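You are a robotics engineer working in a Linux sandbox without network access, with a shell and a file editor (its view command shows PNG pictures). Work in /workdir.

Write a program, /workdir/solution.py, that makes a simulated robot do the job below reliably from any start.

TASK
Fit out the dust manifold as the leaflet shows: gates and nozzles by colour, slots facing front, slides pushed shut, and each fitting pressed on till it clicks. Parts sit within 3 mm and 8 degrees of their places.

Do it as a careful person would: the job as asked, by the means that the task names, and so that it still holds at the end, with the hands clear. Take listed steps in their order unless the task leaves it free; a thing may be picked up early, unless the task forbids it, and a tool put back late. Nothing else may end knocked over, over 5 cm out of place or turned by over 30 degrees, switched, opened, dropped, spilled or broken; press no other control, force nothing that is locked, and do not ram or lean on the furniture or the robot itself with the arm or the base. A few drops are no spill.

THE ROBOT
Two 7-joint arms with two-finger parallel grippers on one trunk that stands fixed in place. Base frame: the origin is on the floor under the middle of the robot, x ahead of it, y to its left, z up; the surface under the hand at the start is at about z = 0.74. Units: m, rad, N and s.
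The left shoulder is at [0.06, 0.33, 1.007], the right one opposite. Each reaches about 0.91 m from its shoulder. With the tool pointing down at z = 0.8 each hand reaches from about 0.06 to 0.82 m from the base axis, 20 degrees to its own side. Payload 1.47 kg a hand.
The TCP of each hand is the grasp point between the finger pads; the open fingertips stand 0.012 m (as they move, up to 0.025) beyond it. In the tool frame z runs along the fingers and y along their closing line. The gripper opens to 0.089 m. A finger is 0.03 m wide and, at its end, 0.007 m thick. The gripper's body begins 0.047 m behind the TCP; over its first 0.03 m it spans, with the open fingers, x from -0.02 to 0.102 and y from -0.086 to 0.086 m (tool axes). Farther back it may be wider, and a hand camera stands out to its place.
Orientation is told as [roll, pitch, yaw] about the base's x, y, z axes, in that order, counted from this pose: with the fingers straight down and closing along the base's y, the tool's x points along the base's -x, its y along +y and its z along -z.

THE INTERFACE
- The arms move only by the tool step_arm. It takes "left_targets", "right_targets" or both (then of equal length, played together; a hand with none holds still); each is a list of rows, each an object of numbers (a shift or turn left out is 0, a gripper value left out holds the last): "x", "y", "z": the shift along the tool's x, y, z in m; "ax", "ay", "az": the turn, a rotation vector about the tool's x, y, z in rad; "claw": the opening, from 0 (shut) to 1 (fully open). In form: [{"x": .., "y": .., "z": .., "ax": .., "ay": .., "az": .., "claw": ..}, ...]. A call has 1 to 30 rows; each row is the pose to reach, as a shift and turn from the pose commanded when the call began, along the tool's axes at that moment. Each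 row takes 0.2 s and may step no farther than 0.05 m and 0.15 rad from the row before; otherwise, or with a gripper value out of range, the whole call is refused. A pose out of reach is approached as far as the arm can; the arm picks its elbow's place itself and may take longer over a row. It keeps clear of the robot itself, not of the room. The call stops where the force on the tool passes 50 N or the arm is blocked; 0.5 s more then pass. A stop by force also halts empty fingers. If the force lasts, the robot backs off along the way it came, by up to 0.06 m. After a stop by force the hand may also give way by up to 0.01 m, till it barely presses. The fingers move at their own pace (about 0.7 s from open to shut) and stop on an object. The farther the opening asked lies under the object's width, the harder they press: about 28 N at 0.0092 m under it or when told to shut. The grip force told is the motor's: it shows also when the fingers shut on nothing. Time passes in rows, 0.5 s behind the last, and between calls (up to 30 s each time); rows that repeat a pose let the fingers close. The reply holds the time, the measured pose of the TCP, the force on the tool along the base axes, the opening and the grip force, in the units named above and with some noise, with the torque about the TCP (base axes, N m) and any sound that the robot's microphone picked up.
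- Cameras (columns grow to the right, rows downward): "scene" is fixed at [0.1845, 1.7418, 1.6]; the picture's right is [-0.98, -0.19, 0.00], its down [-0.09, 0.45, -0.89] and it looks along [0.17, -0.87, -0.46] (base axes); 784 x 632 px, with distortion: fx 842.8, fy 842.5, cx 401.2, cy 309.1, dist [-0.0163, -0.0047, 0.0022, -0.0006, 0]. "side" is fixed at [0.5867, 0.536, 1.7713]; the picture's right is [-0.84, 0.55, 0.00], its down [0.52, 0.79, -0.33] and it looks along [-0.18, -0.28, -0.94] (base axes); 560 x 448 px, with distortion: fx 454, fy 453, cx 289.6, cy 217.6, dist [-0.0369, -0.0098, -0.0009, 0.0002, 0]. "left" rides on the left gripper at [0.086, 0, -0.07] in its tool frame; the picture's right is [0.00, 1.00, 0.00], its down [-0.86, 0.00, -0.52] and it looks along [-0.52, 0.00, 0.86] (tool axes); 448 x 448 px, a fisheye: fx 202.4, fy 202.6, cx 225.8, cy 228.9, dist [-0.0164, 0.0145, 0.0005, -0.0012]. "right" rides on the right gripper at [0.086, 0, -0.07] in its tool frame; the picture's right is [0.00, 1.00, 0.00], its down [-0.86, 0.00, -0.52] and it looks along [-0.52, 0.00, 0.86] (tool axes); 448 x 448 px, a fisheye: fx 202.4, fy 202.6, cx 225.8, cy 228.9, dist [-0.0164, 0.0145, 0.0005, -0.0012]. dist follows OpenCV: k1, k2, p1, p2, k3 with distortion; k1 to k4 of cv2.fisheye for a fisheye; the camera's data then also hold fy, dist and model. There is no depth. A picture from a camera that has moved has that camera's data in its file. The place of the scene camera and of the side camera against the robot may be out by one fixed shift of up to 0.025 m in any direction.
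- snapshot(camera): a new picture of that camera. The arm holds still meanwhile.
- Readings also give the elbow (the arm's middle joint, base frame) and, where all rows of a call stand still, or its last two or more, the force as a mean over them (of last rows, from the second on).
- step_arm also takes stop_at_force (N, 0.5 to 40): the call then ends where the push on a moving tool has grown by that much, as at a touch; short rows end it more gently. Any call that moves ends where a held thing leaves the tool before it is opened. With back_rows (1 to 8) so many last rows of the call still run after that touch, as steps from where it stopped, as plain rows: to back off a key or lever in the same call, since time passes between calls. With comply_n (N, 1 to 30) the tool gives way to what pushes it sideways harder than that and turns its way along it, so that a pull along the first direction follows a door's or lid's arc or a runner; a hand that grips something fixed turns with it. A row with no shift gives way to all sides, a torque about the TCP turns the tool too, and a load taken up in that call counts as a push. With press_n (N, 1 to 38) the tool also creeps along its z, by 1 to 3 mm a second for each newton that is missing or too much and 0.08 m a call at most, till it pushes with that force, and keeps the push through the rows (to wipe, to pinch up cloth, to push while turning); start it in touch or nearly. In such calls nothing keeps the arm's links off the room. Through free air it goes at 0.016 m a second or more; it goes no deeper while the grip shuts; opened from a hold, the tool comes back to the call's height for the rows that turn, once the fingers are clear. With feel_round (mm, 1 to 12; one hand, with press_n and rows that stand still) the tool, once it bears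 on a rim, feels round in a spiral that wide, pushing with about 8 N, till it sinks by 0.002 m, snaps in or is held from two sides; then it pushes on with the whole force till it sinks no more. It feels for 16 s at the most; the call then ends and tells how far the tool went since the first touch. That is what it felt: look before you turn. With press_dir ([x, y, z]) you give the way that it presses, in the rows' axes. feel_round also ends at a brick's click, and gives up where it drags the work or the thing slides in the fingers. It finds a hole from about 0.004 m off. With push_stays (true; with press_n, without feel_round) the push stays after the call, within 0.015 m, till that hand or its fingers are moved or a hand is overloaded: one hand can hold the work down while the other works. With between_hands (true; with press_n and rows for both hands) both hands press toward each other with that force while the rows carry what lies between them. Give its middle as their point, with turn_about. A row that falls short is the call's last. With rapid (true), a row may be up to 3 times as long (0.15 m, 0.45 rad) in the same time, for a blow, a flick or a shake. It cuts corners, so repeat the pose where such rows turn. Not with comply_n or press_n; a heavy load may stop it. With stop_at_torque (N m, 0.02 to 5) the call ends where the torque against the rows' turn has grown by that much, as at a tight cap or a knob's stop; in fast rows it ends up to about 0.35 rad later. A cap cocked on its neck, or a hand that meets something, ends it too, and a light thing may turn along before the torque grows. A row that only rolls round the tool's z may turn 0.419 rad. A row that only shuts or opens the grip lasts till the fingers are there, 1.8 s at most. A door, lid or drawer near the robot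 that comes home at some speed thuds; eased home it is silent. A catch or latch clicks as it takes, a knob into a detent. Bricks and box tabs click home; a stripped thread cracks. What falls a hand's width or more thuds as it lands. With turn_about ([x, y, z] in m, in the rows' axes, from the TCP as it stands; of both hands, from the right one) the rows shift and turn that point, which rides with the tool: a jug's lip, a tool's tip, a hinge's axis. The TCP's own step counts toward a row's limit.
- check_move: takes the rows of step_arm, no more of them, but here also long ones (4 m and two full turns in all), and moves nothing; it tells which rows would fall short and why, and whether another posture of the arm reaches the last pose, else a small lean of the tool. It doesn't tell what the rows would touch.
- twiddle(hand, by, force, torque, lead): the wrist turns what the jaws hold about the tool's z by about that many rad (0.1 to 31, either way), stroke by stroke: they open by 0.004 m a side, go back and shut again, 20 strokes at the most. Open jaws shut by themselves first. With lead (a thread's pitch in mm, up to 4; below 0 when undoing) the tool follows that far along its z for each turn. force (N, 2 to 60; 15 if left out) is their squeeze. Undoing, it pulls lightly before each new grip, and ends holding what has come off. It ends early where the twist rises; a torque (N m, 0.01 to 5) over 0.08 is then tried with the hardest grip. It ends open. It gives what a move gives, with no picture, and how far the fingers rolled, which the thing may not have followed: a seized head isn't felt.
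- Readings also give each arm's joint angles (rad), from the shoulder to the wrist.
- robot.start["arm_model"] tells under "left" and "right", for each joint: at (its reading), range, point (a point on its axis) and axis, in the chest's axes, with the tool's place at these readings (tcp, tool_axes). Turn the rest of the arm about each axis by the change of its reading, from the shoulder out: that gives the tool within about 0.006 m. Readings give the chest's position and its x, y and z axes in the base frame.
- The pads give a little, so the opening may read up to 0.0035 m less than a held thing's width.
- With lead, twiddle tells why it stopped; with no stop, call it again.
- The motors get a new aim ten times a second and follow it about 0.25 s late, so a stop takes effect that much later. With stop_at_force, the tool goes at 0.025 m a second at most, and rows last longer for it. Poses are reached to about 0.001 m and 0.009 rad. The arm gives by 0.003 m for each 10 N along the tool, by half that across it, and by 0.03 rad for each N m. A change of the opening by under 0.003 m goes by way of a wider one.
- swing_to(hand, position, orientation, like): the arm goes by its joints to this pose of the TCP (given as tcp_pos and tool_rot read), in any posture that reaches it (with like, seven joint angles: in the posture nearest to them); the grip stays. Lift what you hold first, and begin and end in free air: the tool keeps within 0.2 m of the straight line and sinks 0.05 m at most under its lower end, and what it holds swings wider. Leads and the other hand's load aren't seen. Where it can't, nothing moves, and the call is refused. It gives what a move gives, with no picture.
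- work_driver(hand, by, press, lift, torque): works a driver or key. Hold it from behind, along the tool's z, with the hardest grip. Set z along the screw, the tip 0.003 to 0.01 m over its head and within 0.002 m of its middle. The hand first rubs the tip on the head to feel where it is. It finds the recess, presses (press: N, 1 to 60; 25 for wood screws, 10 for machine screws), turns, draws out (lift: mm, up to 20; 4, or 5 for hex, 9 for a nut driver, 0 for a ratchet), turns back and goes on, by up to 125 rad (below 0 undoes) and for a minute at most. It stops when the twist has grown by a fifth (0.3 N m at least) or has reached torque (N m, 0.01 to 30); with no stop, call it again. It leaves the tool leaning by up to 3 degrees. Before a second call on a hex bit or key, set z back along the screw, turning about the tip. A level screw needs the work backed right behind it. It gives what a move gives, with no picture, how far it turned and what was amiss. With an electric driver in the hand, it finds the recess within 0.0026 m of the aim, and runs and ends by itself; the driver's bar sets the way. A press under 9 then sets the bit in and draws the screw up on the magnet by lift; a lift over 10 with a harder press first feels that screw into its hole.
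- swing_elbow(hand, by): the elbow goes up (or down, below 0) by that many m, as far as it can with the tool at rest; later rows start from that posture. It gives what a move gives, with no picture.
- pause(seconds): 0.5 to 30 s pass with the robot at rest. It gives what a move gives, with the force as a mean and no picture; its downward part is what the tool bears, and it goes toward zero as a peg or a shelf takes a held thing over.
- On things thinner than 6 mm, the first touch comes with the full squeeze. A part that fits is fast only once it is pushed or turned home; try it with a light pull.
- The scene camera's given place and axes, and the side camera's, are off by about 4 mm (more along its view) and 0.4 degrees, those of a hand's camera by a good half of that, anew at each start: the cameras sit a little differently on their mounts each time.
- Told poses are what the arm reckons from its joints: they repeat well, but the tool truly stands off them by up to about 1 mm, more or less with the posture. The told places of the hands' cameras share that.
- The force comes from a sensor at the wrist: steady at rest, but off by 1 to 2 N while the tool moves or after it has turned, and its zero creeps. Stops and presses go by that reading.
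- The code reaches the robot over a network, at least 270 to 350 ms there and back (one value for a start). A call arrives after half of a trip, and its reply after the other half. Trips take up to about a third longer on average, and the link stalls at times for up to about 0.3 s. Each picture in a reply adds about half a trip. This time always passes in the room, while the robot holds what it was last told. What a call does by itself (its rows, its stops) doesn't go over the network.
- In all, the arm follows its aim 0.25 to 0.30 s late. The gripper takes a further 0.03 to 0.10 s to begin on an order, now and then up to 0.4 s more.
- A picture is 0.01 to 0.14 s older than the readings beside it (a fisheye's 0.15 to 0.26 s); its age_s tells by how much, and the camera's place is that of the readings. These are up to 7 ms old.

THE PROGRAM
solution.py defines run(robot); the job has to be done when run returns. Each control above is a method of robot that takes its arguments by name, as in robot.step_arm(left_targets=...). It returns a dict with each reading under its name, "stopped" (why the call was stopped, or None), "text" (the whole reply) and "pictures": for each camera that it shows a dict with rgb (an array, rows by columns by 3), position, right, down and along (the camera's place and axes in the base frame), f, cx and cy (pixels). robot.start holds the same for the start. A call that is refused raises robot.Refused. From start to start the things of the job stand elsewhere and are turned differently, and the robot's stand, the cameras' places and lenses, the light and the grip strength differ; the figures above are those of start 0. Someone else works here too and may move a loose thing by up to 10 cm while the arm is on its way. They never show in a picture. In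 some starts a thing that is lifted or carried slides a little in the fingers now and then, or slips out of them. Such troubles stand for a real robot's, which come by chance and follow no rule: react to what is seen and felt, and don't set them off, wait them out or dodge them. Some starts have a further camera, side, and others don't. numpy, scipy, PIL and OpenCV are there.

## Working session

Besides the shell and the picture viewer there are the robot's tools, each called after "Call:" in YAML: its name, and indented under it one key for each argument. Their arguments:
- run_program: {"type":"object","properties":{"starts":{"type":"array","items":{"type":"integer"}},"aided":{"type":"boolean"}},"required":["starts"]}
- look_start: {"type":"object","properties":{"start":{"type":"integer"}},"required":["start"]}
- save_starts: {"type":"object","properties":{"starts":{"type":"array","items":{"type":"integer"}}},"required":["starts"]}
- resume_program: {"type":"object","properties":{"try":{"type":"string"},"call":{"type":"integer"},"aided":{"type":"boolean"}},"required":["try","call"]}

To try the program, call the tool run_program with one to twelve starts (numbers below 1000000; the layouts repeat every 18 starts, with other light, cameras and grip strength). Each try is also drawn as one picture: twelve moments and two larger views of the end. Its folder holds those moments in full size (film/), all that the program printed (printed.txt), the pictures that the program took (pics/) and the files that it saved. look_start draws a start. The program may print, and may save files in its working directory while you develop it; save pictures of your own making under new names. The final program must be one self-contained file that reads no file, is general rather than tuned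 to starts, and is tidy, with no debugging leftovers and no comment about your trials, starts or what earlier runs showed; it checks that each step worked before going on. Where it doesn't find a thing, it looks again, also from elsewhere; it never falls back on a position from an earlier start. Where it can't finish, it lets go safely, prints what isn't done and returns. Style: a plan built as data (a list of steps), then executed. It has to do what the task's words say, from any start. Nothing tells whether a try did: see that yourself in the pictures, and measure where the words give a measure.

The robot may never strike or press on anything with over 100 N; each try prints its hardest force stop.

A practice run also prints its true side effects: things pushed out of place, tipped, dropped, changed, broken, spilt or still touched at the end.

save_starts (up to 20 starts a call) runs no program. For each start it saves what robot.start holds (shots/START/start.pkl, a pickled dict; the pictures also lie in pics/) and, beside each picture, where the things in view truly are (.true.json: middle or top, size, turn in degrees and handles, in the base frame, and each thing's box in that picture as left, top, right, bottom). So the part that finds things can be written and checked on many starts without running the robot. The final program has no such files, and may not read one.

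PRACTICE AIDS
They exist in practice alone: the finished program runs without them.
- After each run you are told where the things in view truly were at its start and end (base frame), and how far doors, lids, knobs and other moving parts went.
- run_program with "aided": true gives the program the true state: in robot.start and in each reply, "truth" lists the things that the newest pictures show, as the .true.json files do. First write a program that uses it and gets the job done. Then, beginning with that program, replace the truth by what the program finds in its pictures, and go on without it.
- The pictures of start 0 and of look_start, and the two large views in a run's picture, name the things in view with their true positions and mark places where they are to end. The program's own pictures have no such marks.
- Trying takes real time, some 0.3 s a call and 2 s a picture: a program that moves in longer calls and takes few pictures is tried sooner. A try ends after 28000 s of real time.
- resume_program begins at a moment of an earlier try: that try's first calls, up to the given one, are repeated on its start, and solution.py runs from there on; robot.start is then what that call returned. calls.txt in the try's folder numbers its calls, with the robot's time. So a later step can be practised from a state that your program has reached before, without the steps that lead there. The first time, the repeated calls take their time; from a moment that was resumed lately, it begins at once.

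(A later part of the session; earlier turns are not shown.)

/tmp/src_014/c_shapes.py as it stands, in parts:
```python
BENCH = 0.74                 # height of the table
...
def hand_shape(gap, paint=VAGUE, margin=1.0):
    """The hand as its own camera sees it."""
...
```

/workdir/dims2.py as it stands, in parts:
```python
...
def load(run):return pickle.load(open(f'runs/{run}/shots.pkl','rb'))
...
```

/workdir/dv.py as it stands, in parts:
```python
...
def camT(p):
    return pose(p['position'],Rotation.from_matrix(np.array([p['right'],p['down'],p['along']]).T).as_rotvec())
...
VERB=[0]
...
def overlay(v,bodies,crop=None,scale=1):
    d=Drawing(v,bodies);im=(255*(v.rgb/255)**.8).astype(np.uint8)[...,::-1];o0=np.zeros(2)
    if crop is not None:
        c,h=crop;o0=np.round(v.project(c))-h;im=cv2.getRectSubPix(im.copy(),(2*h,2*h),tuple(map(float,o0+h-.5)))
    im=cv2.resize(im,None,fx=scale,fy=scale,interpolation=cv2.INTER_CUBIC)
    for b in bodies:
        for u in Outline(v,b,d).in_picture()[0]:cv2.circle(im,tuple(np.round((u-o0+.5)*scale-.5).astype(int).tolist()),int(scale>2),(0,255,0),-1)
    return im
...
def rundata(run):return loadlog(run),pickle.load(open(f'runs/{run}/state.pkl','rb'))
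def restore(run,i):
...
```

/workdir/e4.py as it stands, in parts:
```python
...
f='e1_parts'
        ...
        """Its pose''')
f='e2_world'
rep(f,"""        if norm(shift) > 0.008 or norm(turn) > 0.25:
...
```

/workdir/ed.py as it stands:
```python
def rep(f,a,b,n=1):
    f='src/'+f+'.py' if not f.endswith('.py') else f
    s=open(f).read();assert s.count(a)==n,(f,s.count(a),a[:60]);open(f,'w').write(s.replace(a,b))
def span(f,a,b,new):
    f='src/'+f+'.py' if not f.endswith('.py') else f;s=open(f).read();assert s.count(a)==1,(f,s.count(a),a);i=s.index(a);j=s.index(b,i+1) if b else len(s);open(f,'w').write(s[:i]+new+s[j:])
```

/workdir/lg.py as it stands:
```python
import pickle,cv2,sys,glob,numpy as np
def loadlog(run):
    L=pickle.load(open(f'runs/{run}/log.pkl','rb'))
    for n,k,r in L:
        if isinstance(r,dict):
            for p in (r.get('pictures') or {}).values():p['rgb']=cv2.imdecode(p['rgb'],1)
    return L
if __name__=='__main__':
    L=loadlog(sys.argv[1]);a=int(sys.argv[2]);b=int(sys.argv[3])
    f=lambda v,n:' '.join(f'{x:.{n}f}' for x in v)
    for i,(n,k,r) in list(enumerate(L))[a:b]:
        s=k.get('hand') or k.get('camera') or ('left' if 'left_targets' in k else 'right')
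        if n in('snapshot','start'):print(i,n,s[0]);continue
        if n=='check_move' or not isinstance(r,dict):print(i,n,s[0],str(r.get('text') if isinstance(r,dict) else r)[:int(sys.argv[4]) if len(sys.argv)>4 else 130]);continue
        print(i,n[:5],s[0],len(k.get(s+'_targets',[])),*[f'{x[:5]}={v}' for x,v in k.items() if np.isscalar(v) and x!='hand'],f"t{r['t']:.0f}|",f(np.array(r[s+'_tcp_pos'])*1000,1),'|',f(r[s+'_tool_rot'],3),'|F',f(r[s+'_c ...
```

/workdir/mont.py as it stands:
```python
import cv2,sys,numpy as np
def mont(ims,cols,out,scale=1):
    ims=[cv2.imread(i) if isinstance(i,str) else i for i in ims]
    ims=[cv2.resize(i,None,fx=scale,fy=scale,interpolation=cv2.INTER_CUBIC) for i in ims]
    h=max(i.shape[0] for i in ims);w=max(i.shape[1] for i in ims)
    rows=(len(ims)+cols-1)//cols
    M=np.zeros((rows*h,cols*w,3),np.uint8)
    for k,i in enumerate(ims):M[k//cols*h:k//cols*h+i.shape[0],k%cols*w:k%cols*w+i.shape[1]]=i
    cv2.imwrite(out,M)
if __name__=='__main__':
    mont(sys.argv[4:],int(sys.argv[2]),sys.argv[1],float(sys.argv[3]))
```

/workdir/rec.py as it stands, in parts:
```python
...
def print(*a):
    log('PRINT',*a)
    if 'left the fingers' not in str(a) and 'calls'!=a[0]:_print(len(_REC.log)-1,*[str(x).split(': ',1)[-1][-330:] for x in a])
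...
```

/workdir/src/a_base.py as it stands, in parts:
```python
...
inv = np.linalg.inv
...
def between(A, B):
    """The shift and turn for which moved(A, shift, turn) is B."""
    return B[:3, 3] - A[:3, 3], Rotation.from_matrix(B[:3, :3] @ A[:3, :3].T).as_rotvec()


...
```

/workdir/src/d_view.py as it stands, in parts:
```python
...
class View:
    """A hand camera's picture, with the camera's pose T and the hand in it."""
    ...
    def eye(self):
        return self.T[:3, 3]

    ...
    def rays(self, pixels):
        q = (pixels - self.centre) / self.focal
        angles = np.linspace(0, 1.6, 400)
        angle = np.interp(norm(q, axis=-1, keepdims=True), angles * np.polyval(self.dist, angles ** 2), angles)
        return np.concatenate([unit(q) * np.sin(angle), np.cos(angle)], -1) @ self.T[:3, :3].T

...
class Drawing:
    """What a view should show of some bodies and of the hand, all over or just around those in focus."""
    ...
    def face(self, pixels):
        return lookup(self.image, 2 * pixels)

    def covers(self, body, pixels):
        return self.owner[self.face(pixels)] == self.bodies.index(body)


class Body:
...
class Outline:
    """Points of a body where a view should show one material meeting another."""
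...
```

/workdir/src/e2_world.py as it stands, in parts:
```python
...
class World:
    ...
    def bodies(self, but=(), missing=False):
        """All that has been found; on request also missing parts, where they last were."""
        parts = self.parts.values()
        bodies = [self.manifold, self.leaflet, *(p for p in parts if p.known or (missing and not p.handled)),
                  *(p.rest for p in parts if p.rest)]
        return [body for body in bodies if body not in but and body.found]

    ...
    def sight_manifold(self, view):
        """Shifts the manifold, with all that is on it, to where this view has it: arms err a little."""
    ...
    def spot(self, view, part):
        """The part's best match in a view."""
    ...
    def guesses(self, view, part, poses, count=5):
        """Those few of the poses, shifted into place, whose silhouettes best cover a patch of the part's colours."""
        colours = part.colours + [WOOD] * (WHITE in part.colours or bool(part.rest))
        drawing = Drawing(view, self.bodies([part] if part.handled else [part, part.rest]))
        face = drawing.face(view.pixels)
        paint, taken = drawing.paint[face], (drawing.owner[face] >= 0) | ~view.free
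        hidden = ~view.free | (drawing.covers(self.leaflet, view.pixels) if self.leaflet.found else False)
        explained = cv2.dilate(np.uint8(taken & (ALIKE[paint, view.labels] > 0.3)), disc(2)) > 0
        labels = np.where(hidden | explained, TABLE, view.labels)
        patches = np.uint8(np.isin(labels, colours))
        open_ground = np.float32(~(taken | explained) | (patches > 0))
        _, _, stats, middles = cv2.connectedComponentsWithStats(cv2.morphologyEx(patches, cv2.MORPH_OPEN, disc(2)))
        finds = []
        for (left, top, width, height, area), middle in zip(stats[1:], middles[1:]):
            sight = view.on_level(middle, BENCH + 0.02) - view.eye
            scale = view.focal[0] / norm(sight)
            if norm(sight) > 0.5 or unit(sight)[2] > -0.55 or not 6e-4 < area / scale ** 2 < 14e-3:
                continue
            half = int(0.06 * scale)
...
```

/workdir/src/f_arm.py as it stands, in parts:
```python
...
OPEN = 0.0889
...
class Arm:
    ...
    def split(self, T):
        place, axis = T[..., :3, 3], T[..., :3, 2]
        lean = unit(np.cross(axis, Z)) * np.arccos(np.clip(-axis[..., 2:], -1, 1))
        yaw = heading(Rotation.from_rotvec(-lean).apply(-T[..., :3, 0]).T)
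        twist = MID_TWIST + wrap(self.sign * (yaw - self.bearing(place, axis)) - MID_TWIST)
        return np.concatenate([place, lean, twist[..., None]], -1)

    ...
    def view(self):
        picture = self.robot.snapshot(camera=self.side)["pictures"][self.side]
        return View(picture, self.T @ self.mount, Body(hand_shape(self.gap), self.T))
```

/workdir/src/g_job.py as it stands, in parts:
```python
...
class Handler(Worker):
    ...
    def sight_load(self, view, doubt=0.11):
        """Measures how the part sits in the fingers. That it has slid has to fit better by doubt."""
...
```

```bash
cd /workdir && awk '{printf "%s:%s:%s ", $1,$2,substr($4,1,7)}' runs/015_start1002/calls.txt | fold -w 4000; echo; ls runs/015_start1002/pics/*.png | xargs -n1 basename | tr '\n' ' '; cat runs/015_start1002/pics/008_right.json
```

```text
1:2.8:swing_t 2:6.6:swing_t 3:9.3:swing_t 4:9.6:check_m 5:12.3:step_ar 6:12.7:snapsho 7:15.6:step_ar 8:18.1:swing_t 9:20.9:swing_t 10:21.3:check_m 11:24.6:step_ar 12:24.9:snapsho 13:27.5:check_m 14:31.8:step_ar 15:32.1:snapsho 16:32.7:check_m 17:40.3:step_ar 18:42.6:step_ar 19:43.0:snapsho 20:44.6:swing_e 21:48.7:step_ar 22:53.4:swing_t 23:56.2:swing_t 24:56.5:check_m 25:60.6:step_ar 26:60.9:snapsho 27:61.5:check_m 28:69.1:step_ar 29:71.4:step_ar 30:71.8:snapsho 31:91.5:swing_e 32:95.8:step_ar 33:100.6:swing_t 34:104.6:swing_t 35:105.0:check_m 36:109.2:step_ar 37:109.5:snapsho 38:111.3:check_m 39:118.9:step_ar 40:120.0:step_ar 41:120.3:snapsho 42:121.9:swing_e 43:122.2:check_m 44:123.5:swing_e 45:126.5:step_ar 46:126.8:snapsho 47:129.2:swing_e 48:129.6:check_m 49:132.6:step_ar 50:133.0:snapsho 51:135.1:check_m 52:135.5:check_m 53:141.9:step_ar 54:142.2:snapsho 55:144.1:step_ar 56:146.8:step_ar 57:147.1:snapsho 58:149.8:step_ar 59:151.7:step_ar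 60:156.0:step_ar 61:156.3:snapsho 62:159.5:step_ar 63:163.1:step_ar 64:165.9:step_ar 65:167.2:step_ar 66:171.1:step_ar 67:172.4:step_ar 68:172.8:snapsho 69:173.8:check_m 70:180.6:step_ar 71:180.9:snapsho 72:182.9:check_m 73:183.2:check_m 74:186.3:step_ar 75:186.7:snapsho 76:188.8:step_ar 77:191.5:step_ar 78:191.9:snapsho 79:194.0:step_ar 80:195.9:step_ar 81:203.0:step_ar 82:203.4:snapsho 83:207.2:step_ar 84:208.3:step_ar 85:214.0:check_m 86:219.5:step_ar 87:220.6:step_ar 88:224.2:step_ar 89:225.5:step_ar 90:229.4:step_ar 91:232.8:step_ar 92:235.5:swing_t 93:238.3:swing_t 94:238.6:check_m 95:243.0:step_ar 96:243.3:snapsho 97:244.8:check_m 98:245.2:check_m 99:249.4:step_ar 100:249.9:snapsho 101:254.7:step_ar 102:257.3:step_ar 103:257.7:snapsho 104:259.9:step_ar 105:261.7:step_ar 106:266.8:step_ar 107:267.1:snapsho 108:271.1:step_ar 109:273.7:step_ar 110:277.1:step_ar 111:278.5:step_ar 112:282.4:step_ar 113:283.7:step_ar 114:284.1:snapsho 115:286.2:check_m 116:286.6:check_m 117:292.3:step_ar 118:292.6:snapsho 119:294.5:step_ar 120:297.2:step_ar 121:297.6:snapsho 122:299.7:step_ar 123:301.6:step_ar 124:308.8:step_ar 125:309.1:snapsho 126:312.6:step_ar 127:315.2:step_ar 128:318.1:step_ar 129:319.4:step_ar 130:323.3:step_ar 131:324.6:step_ar 132:325.0:snapsho 133:326.9:check_m 134:327.2:check_m 135:332.8:step_ar 136:333.2:snapsho 137:335.1:step_ar 138:337.9:step_ar 139:338.3:snapsho 140:340.7:step_ar 141:342.6:step_ar 142:347.1:step_ar 143:347.4:snapsho 144:350.5:step_ar 145:354.0:step_ar 146:357.7:step_ar 147:359.0:step_ar 148:363.0:step_ar 149:363.3:check_m 150:366.5:step_ar 151:372.5:step_ar 152:373.8:step_ar 153:375.2:step_ar 154:376.4:step_ar 155:376.8:snapsho 156:378.9:check_m 157:379.3:check_m 158:382.8:step_ar 159:383.2:snapsho 160:385.3:step_ar 161:388.0:step_ar 162:388.3:snapsho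 163:390.5:step_ar 164:392.4:step_ar 165:396.7:step_ar 166:397.1:snapsho 167:400.3:step_ar 168:403.8:step_ar 169:407.4:step_ar 170:408.8:step_ar 171:412.7:step_ar 172:413.1:check_m 173:416.3:step_ar 174:422.3:step_ar 175:423.6:step_ar 176:425.1:step_ar 177:426.2:step_ar 178:426.5:snapsho 179:428.7:check_m 180:429.1:check_m 181:432.4:step_ar 182:432.8:snapsho 183:434.8:step_ar 184:437.5:step_ar 185:438.1:snapsho 186:440.2:step_ar 187:442.1:step_ar 188:447.3:step_ar 189:447.7:snapsho 190:451.1:step_ar 191:454.1:step_ar 192:455.4:step_ar 193:457.0:step_ar 194:459.9:step_ar 195:461.2:step_ar 196:463.0:step_ar 197:466.0:step_ar 198:467.3:step_ar 199:469.0:step_ar 200:472.5:step_ar 201:475.1:step_ar 202:476.6:step_ar 203:478.5:step_ar 204:480.2:step_ar 205:483.3:step_ar 206:484.6:step_ar 207:486.2:step_ar 208:489.3:step_ar 209:490.6:step_ar 210:492.3:step_ar 211:495.2:step_ar 212:496.5:step_ar 213:500.1:check_m 214:505.1:step_ar 215:509.5:step_ar 216:510.8:step_ar 217:514.7:step_ar 218:518.1:step_ar 219:521.0:swing_t 220:523.6:swing_t 221:523.9:check_m 222:528.1:step_ar 223:528.5:snapsho 224:530.1:check_m 225:530.5:check_m 226:534.2:step_ar 227:534.5:snapsho 228:536.6:step_ar 229:539.3:step_ar 230:539.6:snapsho 231:
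541.8:step_ar 232:543.7:step_ar 233:548.4:step_ar 234:548.8:snapsho 235:552.2:step_ar 236:555.8:step_ar 237:559.5:step_ar 238:560.8:step_ar 239:564.8:step_ar 240:565.1:check_m 241:568.4:step_ar 242:574.5:step_ar 243:575.8:step_ar 244:577.8:step_ar 245:578.9:step_ar 246:579.3:snapsho 247:582.1:check_m 248:582.5:check_m 249:585.5:step_ar 250:585.9:snapsho 251:587.7:step_ar 252:590.5:step_ar 253:590.8:snapsho 254:592.5:step_ar 255:594.3:step_ar 256:600.5:step_ar 257:600.8:snapsho 258:604.5:step_ar 259:608.2:step_ar 260:611.8:step_ar 261:613.1:step_ar 262:617.0:step_ar 263:618.5:step_ar 264:618.9:snapsho 265:621.4:check_m 266:621.7:check_m 267:625.9:step_ar 268:626.3:snapsho 269:628.2:step_ar 270:630.9:step_ar 271:631.2:snapsho 272:633.8:step_ar 273:635.7:step_ar 274:641.1:step_ar 275:641.5:snapsho 276:645.3:step_ar 277:648.9:step_ar 278:653.2:step_ar 279:654.5:step_ar 280:658.4:step_ar 281:659.9:step_ar 282:660.2:snapsho 283:666.3:step_ar 284:669.0:swing_t 285:671.0:swing_t 286:671.4:check_m 287:671.7:check_m 288:675.5:step_ar 289:675.9:snapsho 290:677.9:step_ar 291:680.6:step_ar 292:681.0:snapsho 293:683.2:step_ar 294:685.1:step_ar 295:691.6:step_ar 296:691.9:snapsho 297:695.4:step_ar 298:699.3:step_ar 299:703.2:step_ar 300:704.5:step_ar 301:708.4:step_ar 302:709.9:step_ar 303:710.2:snapsho 304:722.9:step_ar 305:726.2:swing_t 306:730.9:swing_t 307:731.3:check_m 308:731.7:check_m 309:735.7:step_ar 310:736.0:snapsho 311:738.0:step_ar 312:740.7:step_ar 313:741.0:snapsho 314:743.2:step_ar 315:745.1:step_ar 316:748.9:step_ar 317:749.3:snapsho 318:752.2:step_ar 319:756.1:step_ar 320:759.8:step_ar 321:761.1:step_ar 322:765.0:step_ar 323:766.6:step_ar 324:766.9:snapsho 325:776.1:step_ar 326:780.9:swing_t 327:785.6:swing_t 328:786.0:check_m 329:786.4:check_m 330:790.3:step_ar 331:790.6:snapsho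 332:792.6:step_ar 333:795.3:step_ar 334:795.7:snapsho 335:798.3:step_ar 336:800.2:step_ar 337:803.5:step_ar 338:803.9:snapsho 339:806.9:step_ar 340:810.9:step_ar 341:813.6:step_ar 342:814.9:step_ar 343:818.9:step_ar 344:820.2:step_ar 345:820.5:snapsho 346:821.7:check_m 347:829.7:step_ar 348:833.6:step_ar 349:834.0:snapsho 350:837.6:swing_e 351:838.0:check_m 352:841.3:step_ar 353:841.7:snapsho 354:844.6:check_m 355:847.2:step_ar 356:847.5:snapsho 357:855.1:step_ar 358:858.2:swing_t 
000_left.png 000_right.png 000_scene.png 000_side.png 008_right.png 016_left.png 020_left.png 025_left.png 034_right.png 040_right.png 050_left.png 055_left.png 061_left.png 065_left.png 070_left.png 074_left.png 079_left.png 087_left.png 091_left.png 095_left.png 099_left.png 104_left.png 121_left.png 125_left.png 129_left.png 133_left.png 141_left.png 146_left.png 149_left.png 154_left.png 162_left.png 166_left.png 170_left.png 174_left.png 188_left.png 192_left.png 195_left.png 200_left.png 213_left.png 217_left.png 220_left.png 225_left.png 262_left.png 266_left.png 269_left.png 273_left.png 286_left.png 290_left.png 294_left.png 298_left.png 305_left.png 310_left.png 313_left.png 317_left.png 325_left.png 332_right.png 335_right.png 340_right.png 347_right.png 355_left.png 358_left.png 362_left.png 369_left.png 377_right.png 380_right.png 384_right.png 392_right.png 396_right.png 400_right.png 403_right.png {"position": [0.4929, -0.0848, 1.0699], "right": [0.7526, 0.6586, 0.0028], "down": [0.5626, -0.6451, 0.517], "along": [0.3423, -0.3875, -0.8559], "f": 202.4, "cx": 225.8, "cy": 228.9, "fy": 202.6, "dist": [-0.0164, 0.0145, 0.0005, -0.0012], "model": "fisheye", "age_s": 0.191}
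```

```bash
cd /workdir && python - <<'E'
import cv2,numpy as np
ims=[cv2.resize(cv2.imread(f'runs/015_start1002/pics/{n}_left.png')[150:400,100:350],None,fx=2,fy=2,interpolation=cv2.INTER_CUBIC) for n in ('104','133','200','220','225','273')]
cv2.imwrite('v/a.png',np.vstack([np.hstack(ims[:3]),np.hstack(ims[3:])]))
E
grep -n "held\|enter" runs/016_start1002/dev.txt; python lg.py 016_start1002 80 88
```

```text
27:55  held 0.90 [-0.28 -0.01 0.07] [-0.01 0.11 -0.03] 0.90 [-0.37 -0.03 0.24] [-0 0.16 0]
38:76  held 0.54 [0.37 0.03 0.17] [0.12 -0.12 -0.13] 0.82 [0.84 0.06 6.1] [0 -3.2 0]
47:95  held 0.80 [0.02 -0.22 -0.25] [-0.46 -0.03 0.04] 0.79 [0.18 -0.31 -0.49] [-0 -0.11 -0]
56:114  held 0.59 [-1.2 -0.06 -0.25] [0.04 -1.2 0.01] 0.68 [-0.67 -0.05 -1.0] [0 -1.9 -0]
57:116  enter [46.0 0.24 -0.04] [-0.36 0.19 0.1] False
65:137  held 0.82 [-0.66 -0.03 -0.06] [-0 -1.1 0.03] 0.85 [-0.44 -0.04 -0.34] [-0 -1.4 0]
72:155  held 0.75 [-0.75 -0.04 -0.12] [-0.04 -1.2 0.06] 0.78 [-0.45 -0.05 -0.49] [0 -1.6 0]
73:157  enter [45.6 0.37 0.3] [-0.25 0.08 0.08] False
81:178  held 0.63 [-0.96 0 -0.05] [-0.02 -0.98 0.01] 0.65 [-0.62 0 -0.49] [0 -1.3 -0]
82:180  enter [45.8 0.37 0.42] [-0.18 0.07 0.1] False
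90:201  held 0.91 [-0.24 -0.03 0.02] [0.12 0.02 -0.02] 0.90 [-0.15 -0.05 -0.18] [0 -0.08 0]
99:219  held 0.93 [0.33 0.04 0.01] [-0.05 -0.04 0.02] 0.94 [0.25 0.06 0.2] [-0 0.09 -0]
108:240  held 0.78 [-0.91 -0.08 -0.43] [0.13 -0.17 0.04] 0.78 [-0.26 -0.09 -1.2] [0 -0.49 -0]
119:263  held 0.82 [-0.06 -0.01 -0.06] [0 -0.12 0.02] 0.83 [0.24 -0.04 -0.11] [0 -1.4 0]
128:284  held 0.52 [0.08 0.01 0.61] [0.01 0.46 -0.06] 0.66 [-0.37 -0.1 1.1] [-0 4.3 0]
80 step_ l 1 t201| 737.9 90.0 856.1 | 0.005 -0.117 0.000 |F -0 0 -0 |g67.9 |q 0.1 1.0 0.5 0.9 -0.5 1.2 -2.6  
81 step_ l 15 stop_=7 t205| 728.5 89.8 929.7 | 0.005 -0.115 -0.002 |F -0 -0 -0 |g67.9 |q 0.1 0.9 0.6 0.9 -0.5 1.3 -2.6  
82 step_ l 1 t207| 728.7 90.0 930.1 | 0.005 -0.117 0.000 |F 0 0 0 |g88.7 |q 0.1 0.9 0.6 0.9 -0.5 1.3 -2.6  
83 snapshot l
84 swing l 0 by=0.15 t210| 728.9 90.2 930.4 | 0.005 -0.117 0.000 |F 0 0 -0 |g88.7 |q 0.2 0.9 0.4 0.9 -0.4 1.3 -2.7  
85 check_move l every row is in reach
86 check_move l every row is in reach
87 step_ l 20 t216| 555.1 459.6 836.9 | 0.000 0.522 1.578 |F -0 -1 -0 |g88.7 |q -0.7 0.5 0.3 1.8 0.4 1.1 -2.2  
```

View /workdir/v/a.png

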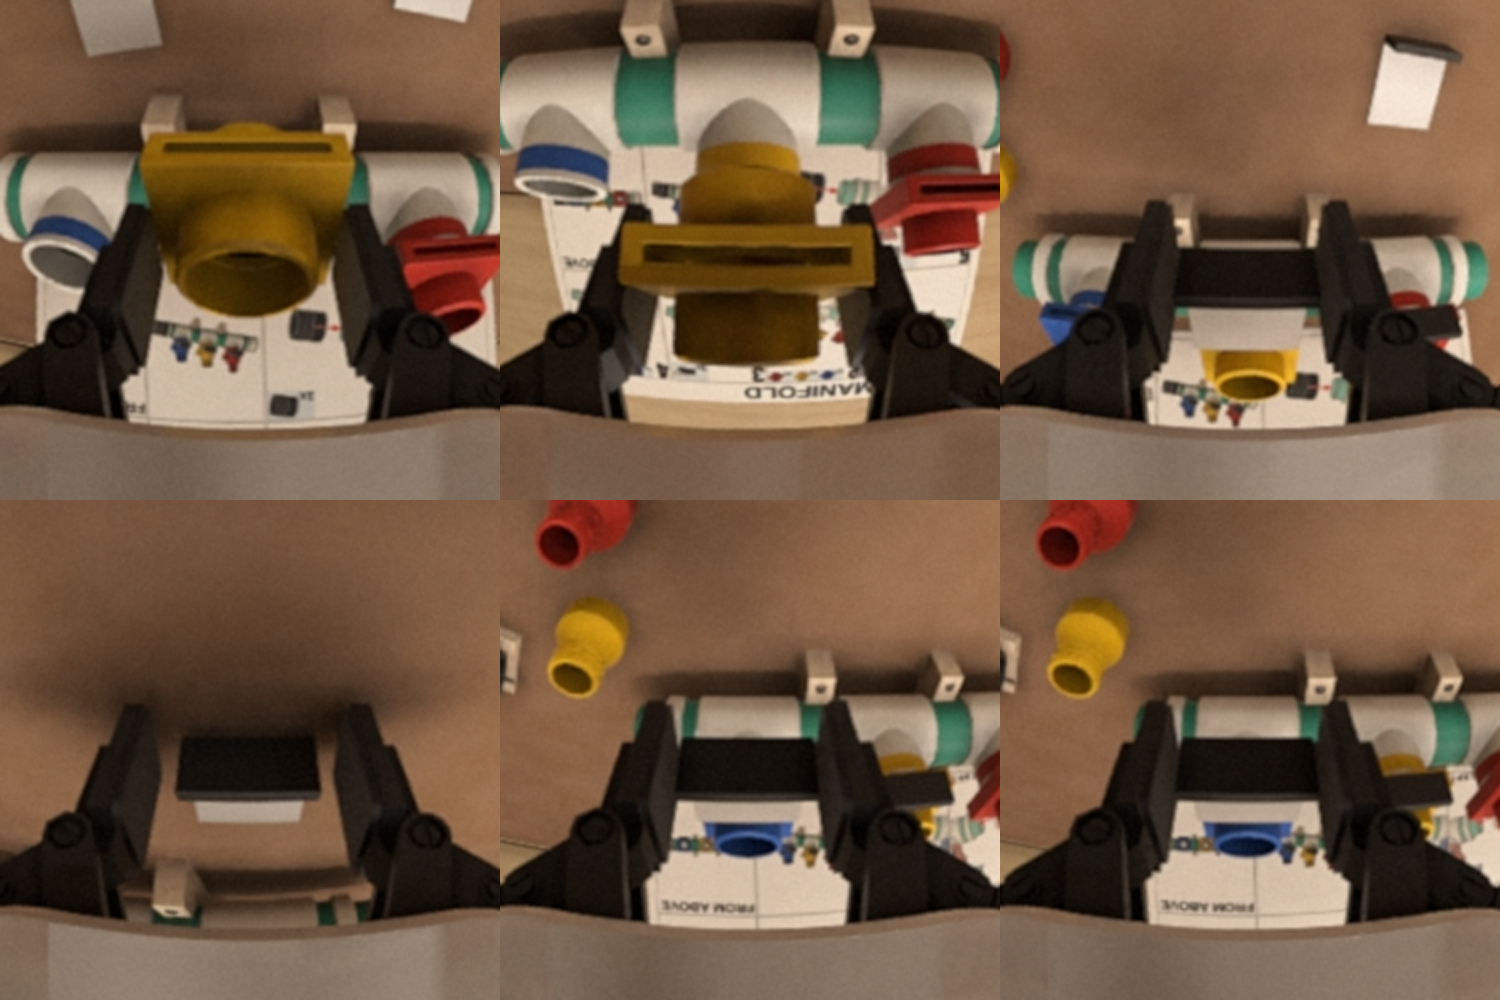

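```bash
cd /workdir && cat > t24.py <<'E'
from dv import *
import json
VERB[0]=1;ims=[]
for n in (None,'225','273'):
    F,v,tr=restore('016_start1002',178);a=F.arm
    if n:
        j=json.load(open(f'runs/015_start1002/pics/{n}_left.json'));j['rgb']=cv2.imread(f'runs/015_start1002/pics/{n}_left.png')[...,::-1].copy()
        D=camT(j)@inv(camT(v.picture));print(between(camT(v.picture),camT(j)));a.T=a.aim=D@a.T
        v=View(j,a.T@a.mount,Body(hand_shape(a.gap),a.T));a.load.T=a.T@a.grip
    F.world.sight_manifold(v);F.sight_load(v)
    ims.append(overlay(v,[a.load]+F.world.bodies([a.load]),(a.load.place,75),3.3))
mont(ims,3,'v/a.png')
E
python t24.py; grep -h -A0 "held" runs/01[046]_*/dev.txt | wc -l; for f in runs/01[46]_*/dev.txt; do grep -B1 " enter" $f | grep held | awk '{print $3, $10, $11,$12,$13,$15}' | tr '\n' '|'; echo; done
```

```text
 manifold off [-0.43  0.39  0.46]
 held 0.63 [-0.96  0.   -0.05] [-0.02 -0.98  0.01] 0.65 [-0.62  0.   -0.49] [ 0.  -1.3 -0. ]
(array([ 0., -0.,  0.]), array([0.  , 0.  , 0.01]))
 manifold off [-0.42  0.5   0.43]
 held 0.65 [-0.66  0.   -0.02] [ 0.   -1.17  0.  ] 0.69 [-0.49  0.   -0.34] [ 0.   -1.64  0.  ]
(array([ 0., -0.,  0.]), array([0.  , 0.  , 0.01]))
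 manifold off [-0.28  0.37  0.31]
 held 0.66 [-0.66  0.   -0.04] [-0.   -1.14  0.  ] 0.70 [-0.48  0.   -0.37] [-0.   -1.61  0.  ]
573
0.70 0.72 [0.18 0.07 0.71] -0.09|0.88 0.92 [-0.31 0 -0.63] -1.5|0.79 0.84 [-0.03 0.05 -0.79] -1.5|
0.88 0.92 [-0.52 0.02 -0.53] -1.4|0.91 0.93 [-0.47 -0 -0.13] -1.4|0.89 0.93 [-0.46 -0.01 -0.58] -1.5|
0.84 0.89 [-0.43 -0.02 0.42] -1.7|0.88 0.91 [-0.47 0.03 -0.4] -1.6|0.80 0.81 [-0.43 0 0.1] -1.3|
0.90 0.94 [-0.51 -0.02 0.21] -1.6|0.90 0.96 [-0.11 -0.07 0.03] -1.4|0.89 0.91 [-0.6 0.15 -0.04] -1.3|
0.86 0.85 [-0.05 0.14 0.3] 0.65|0.93 0.96 [-0.34 -0 -0.2] -1.6|0.84 0.87 [-0.6 -0.01 -0.12] -1.5|
0.87 0.89 [-0.51 0.07 0.15] -1.5|0.89 0.91 [-0.49 -0.06 -0.15] -1.4|0.89 0.91 [-0.52 0.03 -0.19] -1.5|
0.90 0.94 [-0.63 0.1 -0.79] -1.4|0.91 0.95 [-0.57 0.04 -0.91] -1.3|0.92 0.93 [-0.52 -0.17 -0.16] -1.4|
0.87 0.91 [-0.54 -0.09 -0.27] -1.5|0.90 0.94 [0.01 -0.06 -0.44] -1.6|0.93 0.96 [-0.06 0.03 -0.25] -1.4|
0.89 0.93 [-0.35 0.06 -0.36] -1.6|0.89 0.93 [-0.47 -0 -0.64] -1.3|0.91 0.93 [-0.36 -0.05 -0.35] -1.5|
0.86 0.90 [-0.46 -0.08 -0.58] -1.5|0.91 0.93 [-0.34 -0.02 -0.49] -1.6|0.81 0.84 [-0.57 0.13 -0.09] -1.6|
0.92 0.95 [-0.62 -0 -0.14] -1.5|0.82 0.82 [0.05 -0.05 -0.54] 3.5|0.90 0.94 [-0.55 -0.02 -0.24] -1.7|
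0.83 0.84 [-0.45 0.01 -0.06] -1.4|0.98 0.98 [0.27 -0.11 -0.35] -0.24|0.78 0.85 [-0.02 -0.02 -1.1] -1.2|
0.59 0.68 [-0.67 -0.05 -1.0] -1.9|0.75 0.78 [-0.45 -0.05 -0.49] -1.6|0.63 0.65 [-0.62 0 -0.49] -1.3|
0.92 0.94 [-0.04 0.13 -0.44] -1.2|0.83 0.90 [-0.51 -0 0.97] 2.1|0.88 0.92 [-1.3 -0.14 0.81] -2.2|
```

View /workdir/v/a.png

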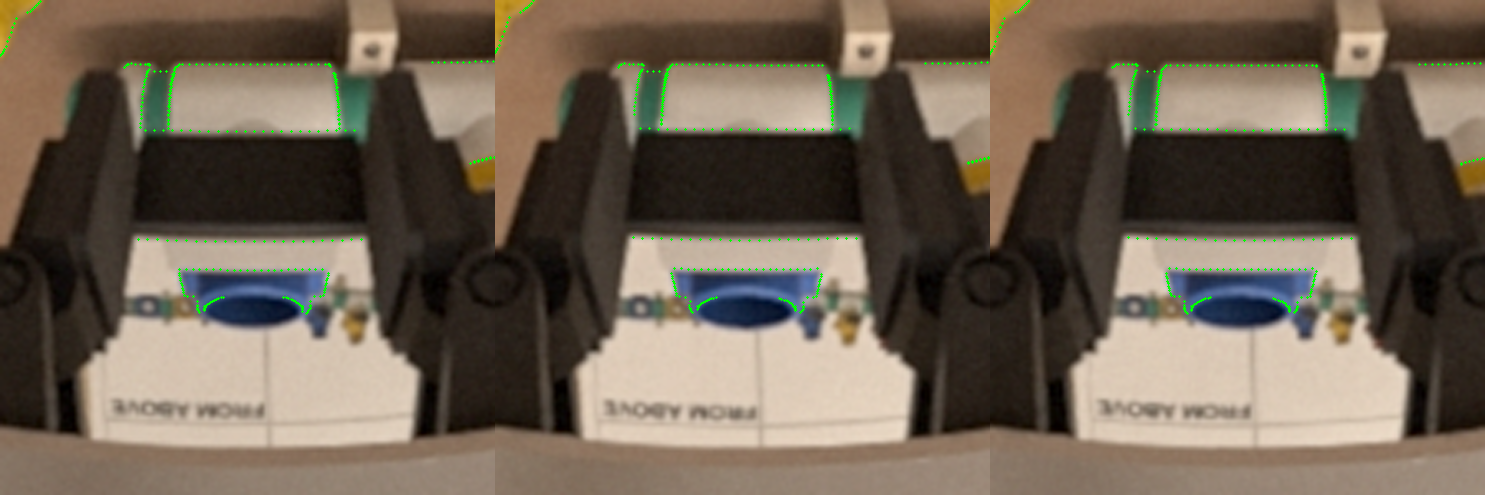

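```bash
cd /workdir && cat > t25.py <<'E'
# replay pictures of an unaided run with the calibration of an aided one
from dv import *
import json
def view_of(F,run,name,ref):
    side=name.split('_')[1];L,S=rundata(ref);s=[x for x in S.values() if x['side']==side][-1];i=[k for k,x in S.items() if x is s][0]
    nominal=inv(s['T'])@camT(L[i][2]['pictures'][side])
    j=json.load(open(f'runs/{run}/pics/{name}.json'));j['rgb']=cv2.imread(f'runs/{run}/pics/{name}.png')[...,::-1].copy()
    T=camT(j)@inv(nominal);return View(j,T@s['mount'],Body(hand_shape(OPEN),T))
if __name__=='__main__':
    VERB[0]=1;ims=[]
    for n in sys.argv[1:]:
        F,v,tr=restore('016_start1006',48);W=F.world;p=W.parts['red gate'];F.arm.load=None;p.known=False;p.fell=True
        v=view_of(F,'015_start1006',n,'016_start1006');t=time.time();f=W.spot(v,p);p.T=f.T
        print(n,v.eye,round(f.score,2),f.T[:3,3]*1e3,f.T[2,:3],f.support,'%.1f'%(time.time()-t))
        ims.append(overlay(v,[p]+W.bodies([p]),(np.array([.883,.195,.771]),60),3))
        if f.score>.7:np.save('v/gateT.npy',f.T)
    mont(ims,4,'v/a.png')
E
python t25.py 075_left 079_left 083_left 086_left 090_left 093_left 097_left 183_left 275_left 303_left 316_left 338_left; grep leaflet runs/016_start1006/dev.txt
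```

```text
075_left [0.63 0.11 1.01] 0.54 [839.14 188.72 769.34] [-0.91 -0.    0.41] 0 4.4
079_left [0.56 0.06 1.05] 0.6 [835.62 185.48 769.34] [-0.91 -0.    0.41] 0 3.9
083_left [ 0.32 -0.13  1.05] 0 [669.27 186.66 871.82] [-0.   -0.01  1.  ] 0 0.2
086_left [0.64 0.11 0.94] 0.5 [830.97 174.63 769.  ] [-1.  0.  0.] 0 4.5
090_left [0.53 0.32 1.05] 0 [669.27 186.66 871.82] [-0.   -0.01  1.  ] 0 0.3
093_left [0.35 0.18 1.05] 0 [669.27 186.66 871.82] [-0.   -0.01  1.  ] 0 0.3
097_left [ 0.43 -0.14  1.04] 0 [669.27 186.66 871.82] [-0.   -0.01  1.  ] 0 0.2
183_left [0.64 0.11 0.94] 0.52 [839.24 177.43 769.34] [-0.91 -0.    0.41] 0 4.9
275_left [0.7  0.34 0.98] 0.53 [857.91 212.24 769.  ] [-1.  0.  0.] 0 5.4
303_left [0.71 0.34 0.92] 0.52 [849.93 217.21 769.34] [-0.91  0.    0.41] 0 5.7
316_left [0.69 0.28 0.97] 0.51 [849.23 213.35 769.  ] [-1.  0.  0.] 0 4.9
338_left [0.79 0.37 0.93] 0.78 [883.   194.41 770.39] [0.61 0.26 0.75] 2 5.2
12 leaflet [1013.4 155.1 740.0] 0.89 0.70
30 leaflet [1011.0 154.6 740.0] 0.83 0.85
```

View /workdir/v/a.png

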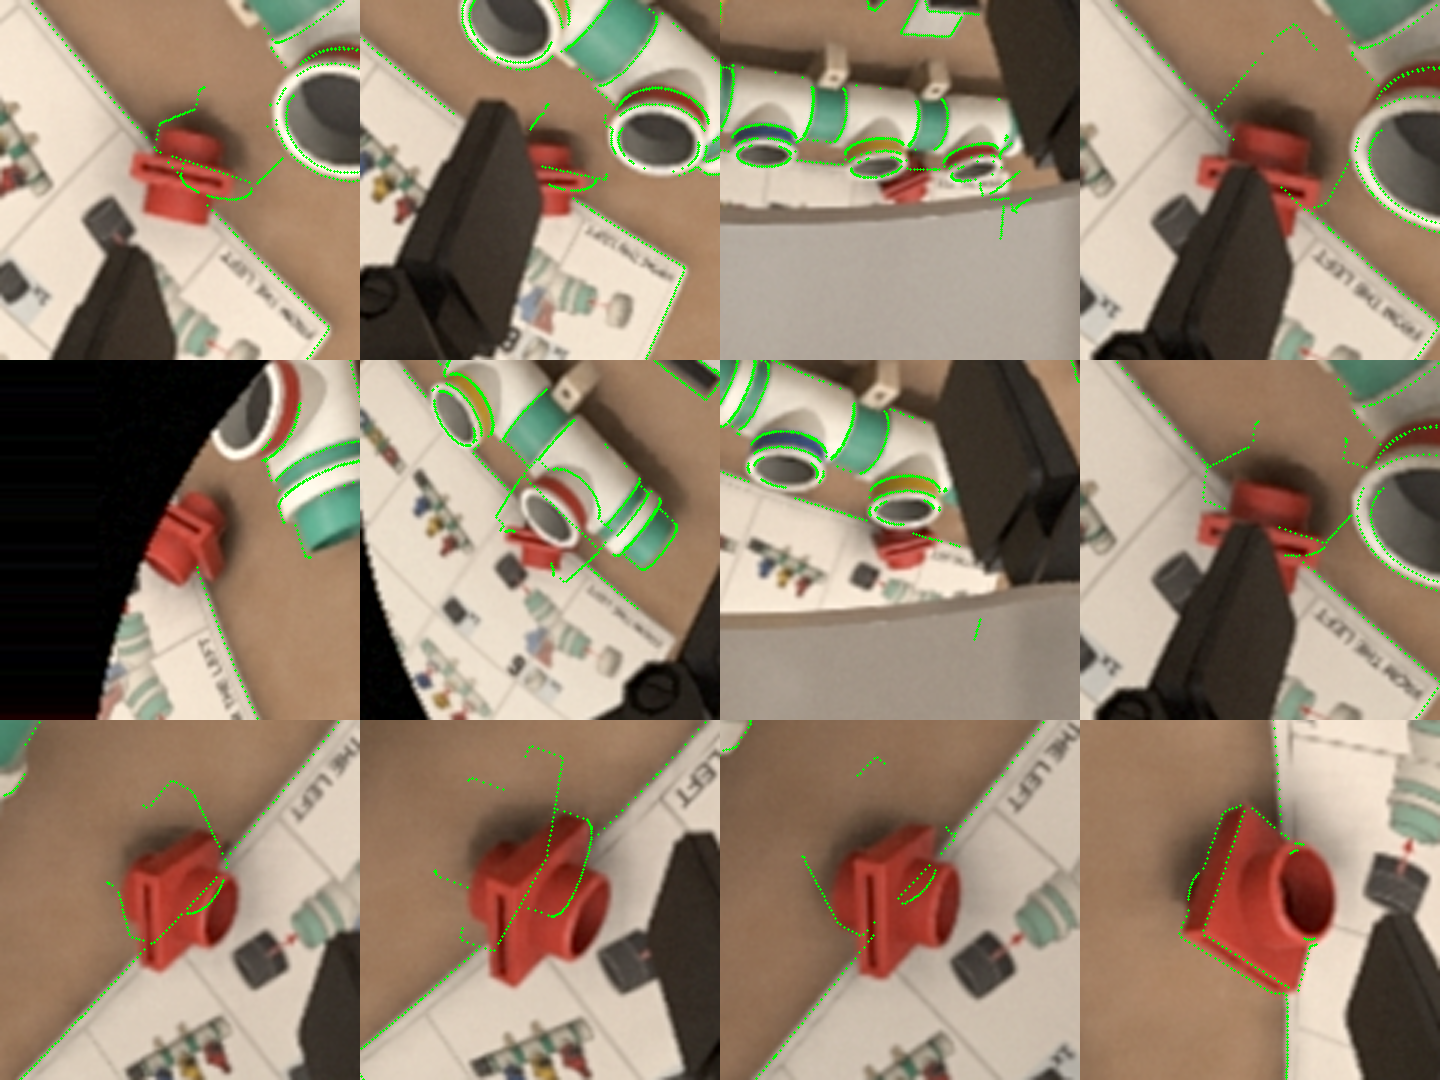

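```bash
cd /workdir && python - <<'E'
from ed import *
rep('e2_world','''        hidden = ~view.free | (drawing.covers(self.leaflet, view.pixels) if self.leaflet.found else False)
''','''        hidden = ~view.free
        if self.leaflet.found:       # it has pictures of the parts, but a fallen part may lie before its foot
            height = view.eye[2] + drawing.depth[face] * view.rays(view.pixels)[..., 2] - BENCH
            hidden |= drawing.covers(self.leaflet, view.pixels) & (height > 0.06 if part.fell else True)
''')
E
python t25.py 075_left 079_left 083_left 086_left 090_left 093_left 097_left 183_left 275_left 303_left 316_left 338_left
```

```text
075_left [0.63 0.11 1.01] 0.65 [883.84 195.88 772.17] [-0.29  0.45  0.85] 2 4.3
079_left [0.56 0.06 1.05] 0.6 [835.62 185.48 769.34] [-0.91 -0.    0.41] 0 4.4
083_left [ 0.32 -0.13  1.05] 0 [669.27 186.66 871.82] [-0.   -0.01  1.  ] 0 0.3
086_left [0.64 0.11 0.94] 0.52 [829.67 185.07 769.34] [-0.91 -0.    0.41] 0 4.9
090_left [0.53 0.32 1.05] 0 [669.27 186.66 871.82] [-0.   -0.01  1.  ] 0 0.3
093_left [0.35 0.18 1.05] 0 [669.27 186.66 871.82] [-0.   -0.01  1.  ] 0 0.3
097_left [ 0.43 -0.14  1.04] 0 [669.27 186.66 871.82] [-0.   -0.01  1.  ] 0 0.3
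183_left [0.64 0.11 0.94] 0.5 [831.33 172.68 769.  ] [-1.  0.  0.] 0 4.4
275_left [0.7  0.34 0.98] 0.81 [884.45 193.18 768.02] [-0.59 -0.25  0.77] 2 4.8
303_left [0.71 0.34 0.92] 0.76 [882.01 195.44 771.19] [-0.24  0.63  0.74] 2 6.1
316_left [0.69 0.28 0.97] 0.73 [885.24 193.5  766.99] [-0.22  0.57  0.79] 2 5.6
338_left [0.79 0.37 0.93] 0.8 [883.5  194.04 769.85] [-0.61 -0.25  0.75] 2 6.3
```

View /workdir/v/a.png

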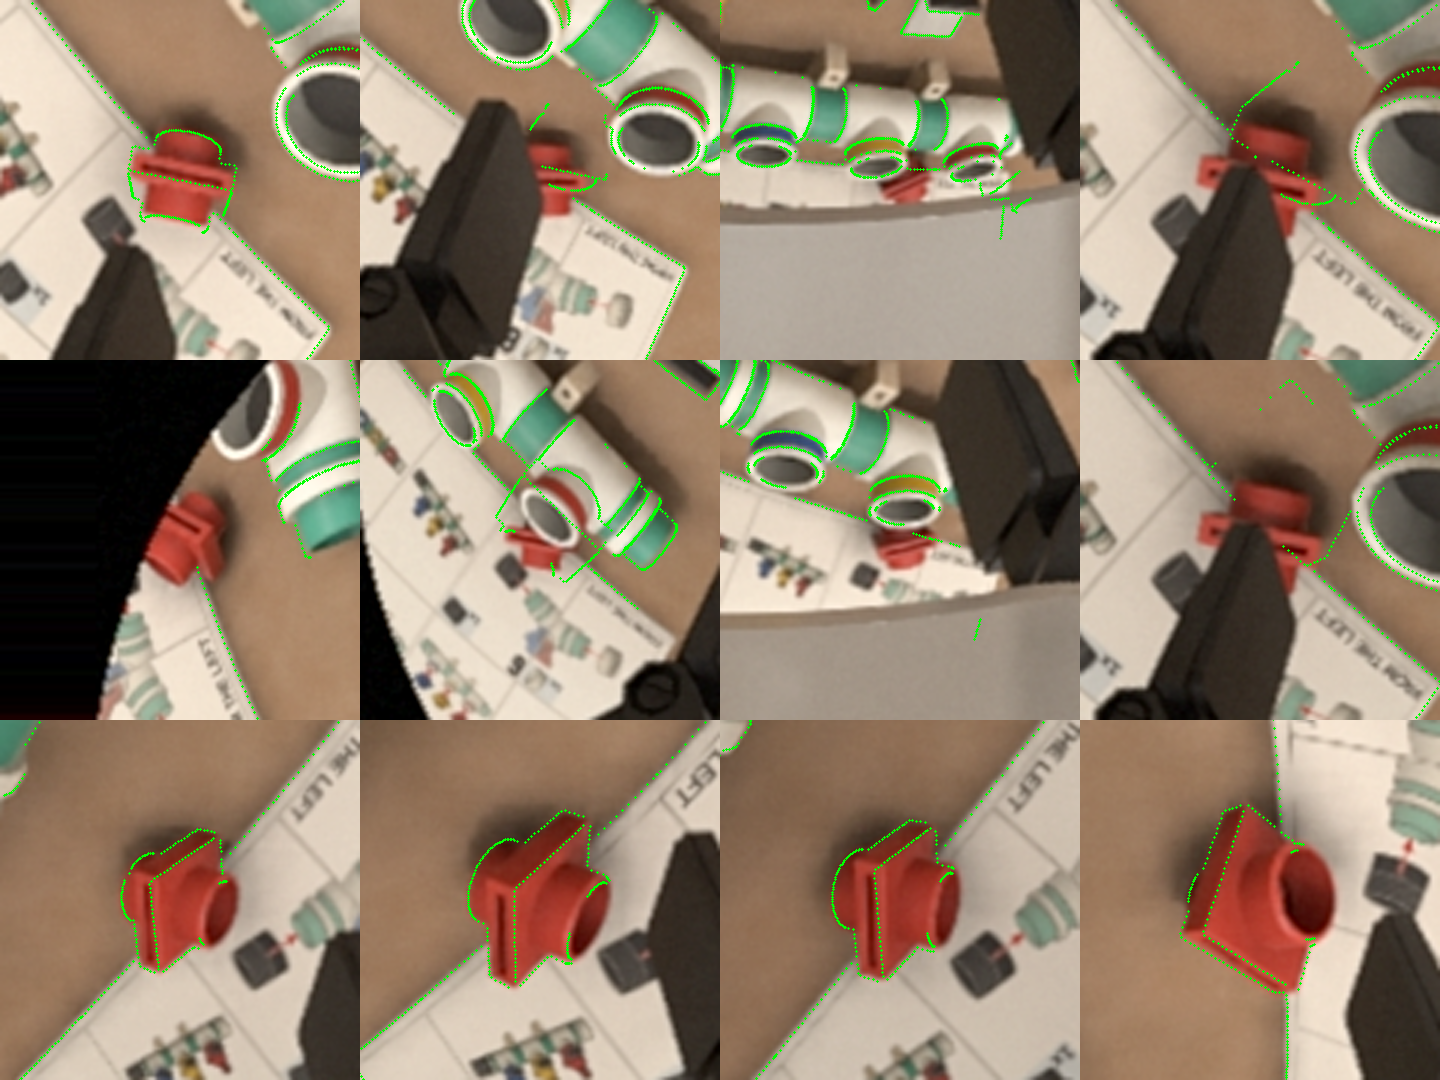

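```bash
cd /workdir && cat > t26.py <<'E'
from t25 import *
F,v,tr=restore('016_start1006',48);W=F.world;p=W.parts['red gate'];F.arm.load=None;p.fell=True
v=view_of(F,'015_start1006','338_left','016_start1006');p.T=np.load('v/gateT.npy')
d=Drawing(v,[p]+W.bodies([p]));pt=d.paint[d.face(v.pixels)]%16
o=Outline(v,p,d);print(len(o.points))
mont([cv2.resize(x,None,fx=1.1,fy=1.1,interpolation=0) for x in [PAL[pt],PAL[v.labels],overlay(v,[p]+W.bodies([p]))]],3,'v/a.png')
E
python t26.py
```

```text
143
```

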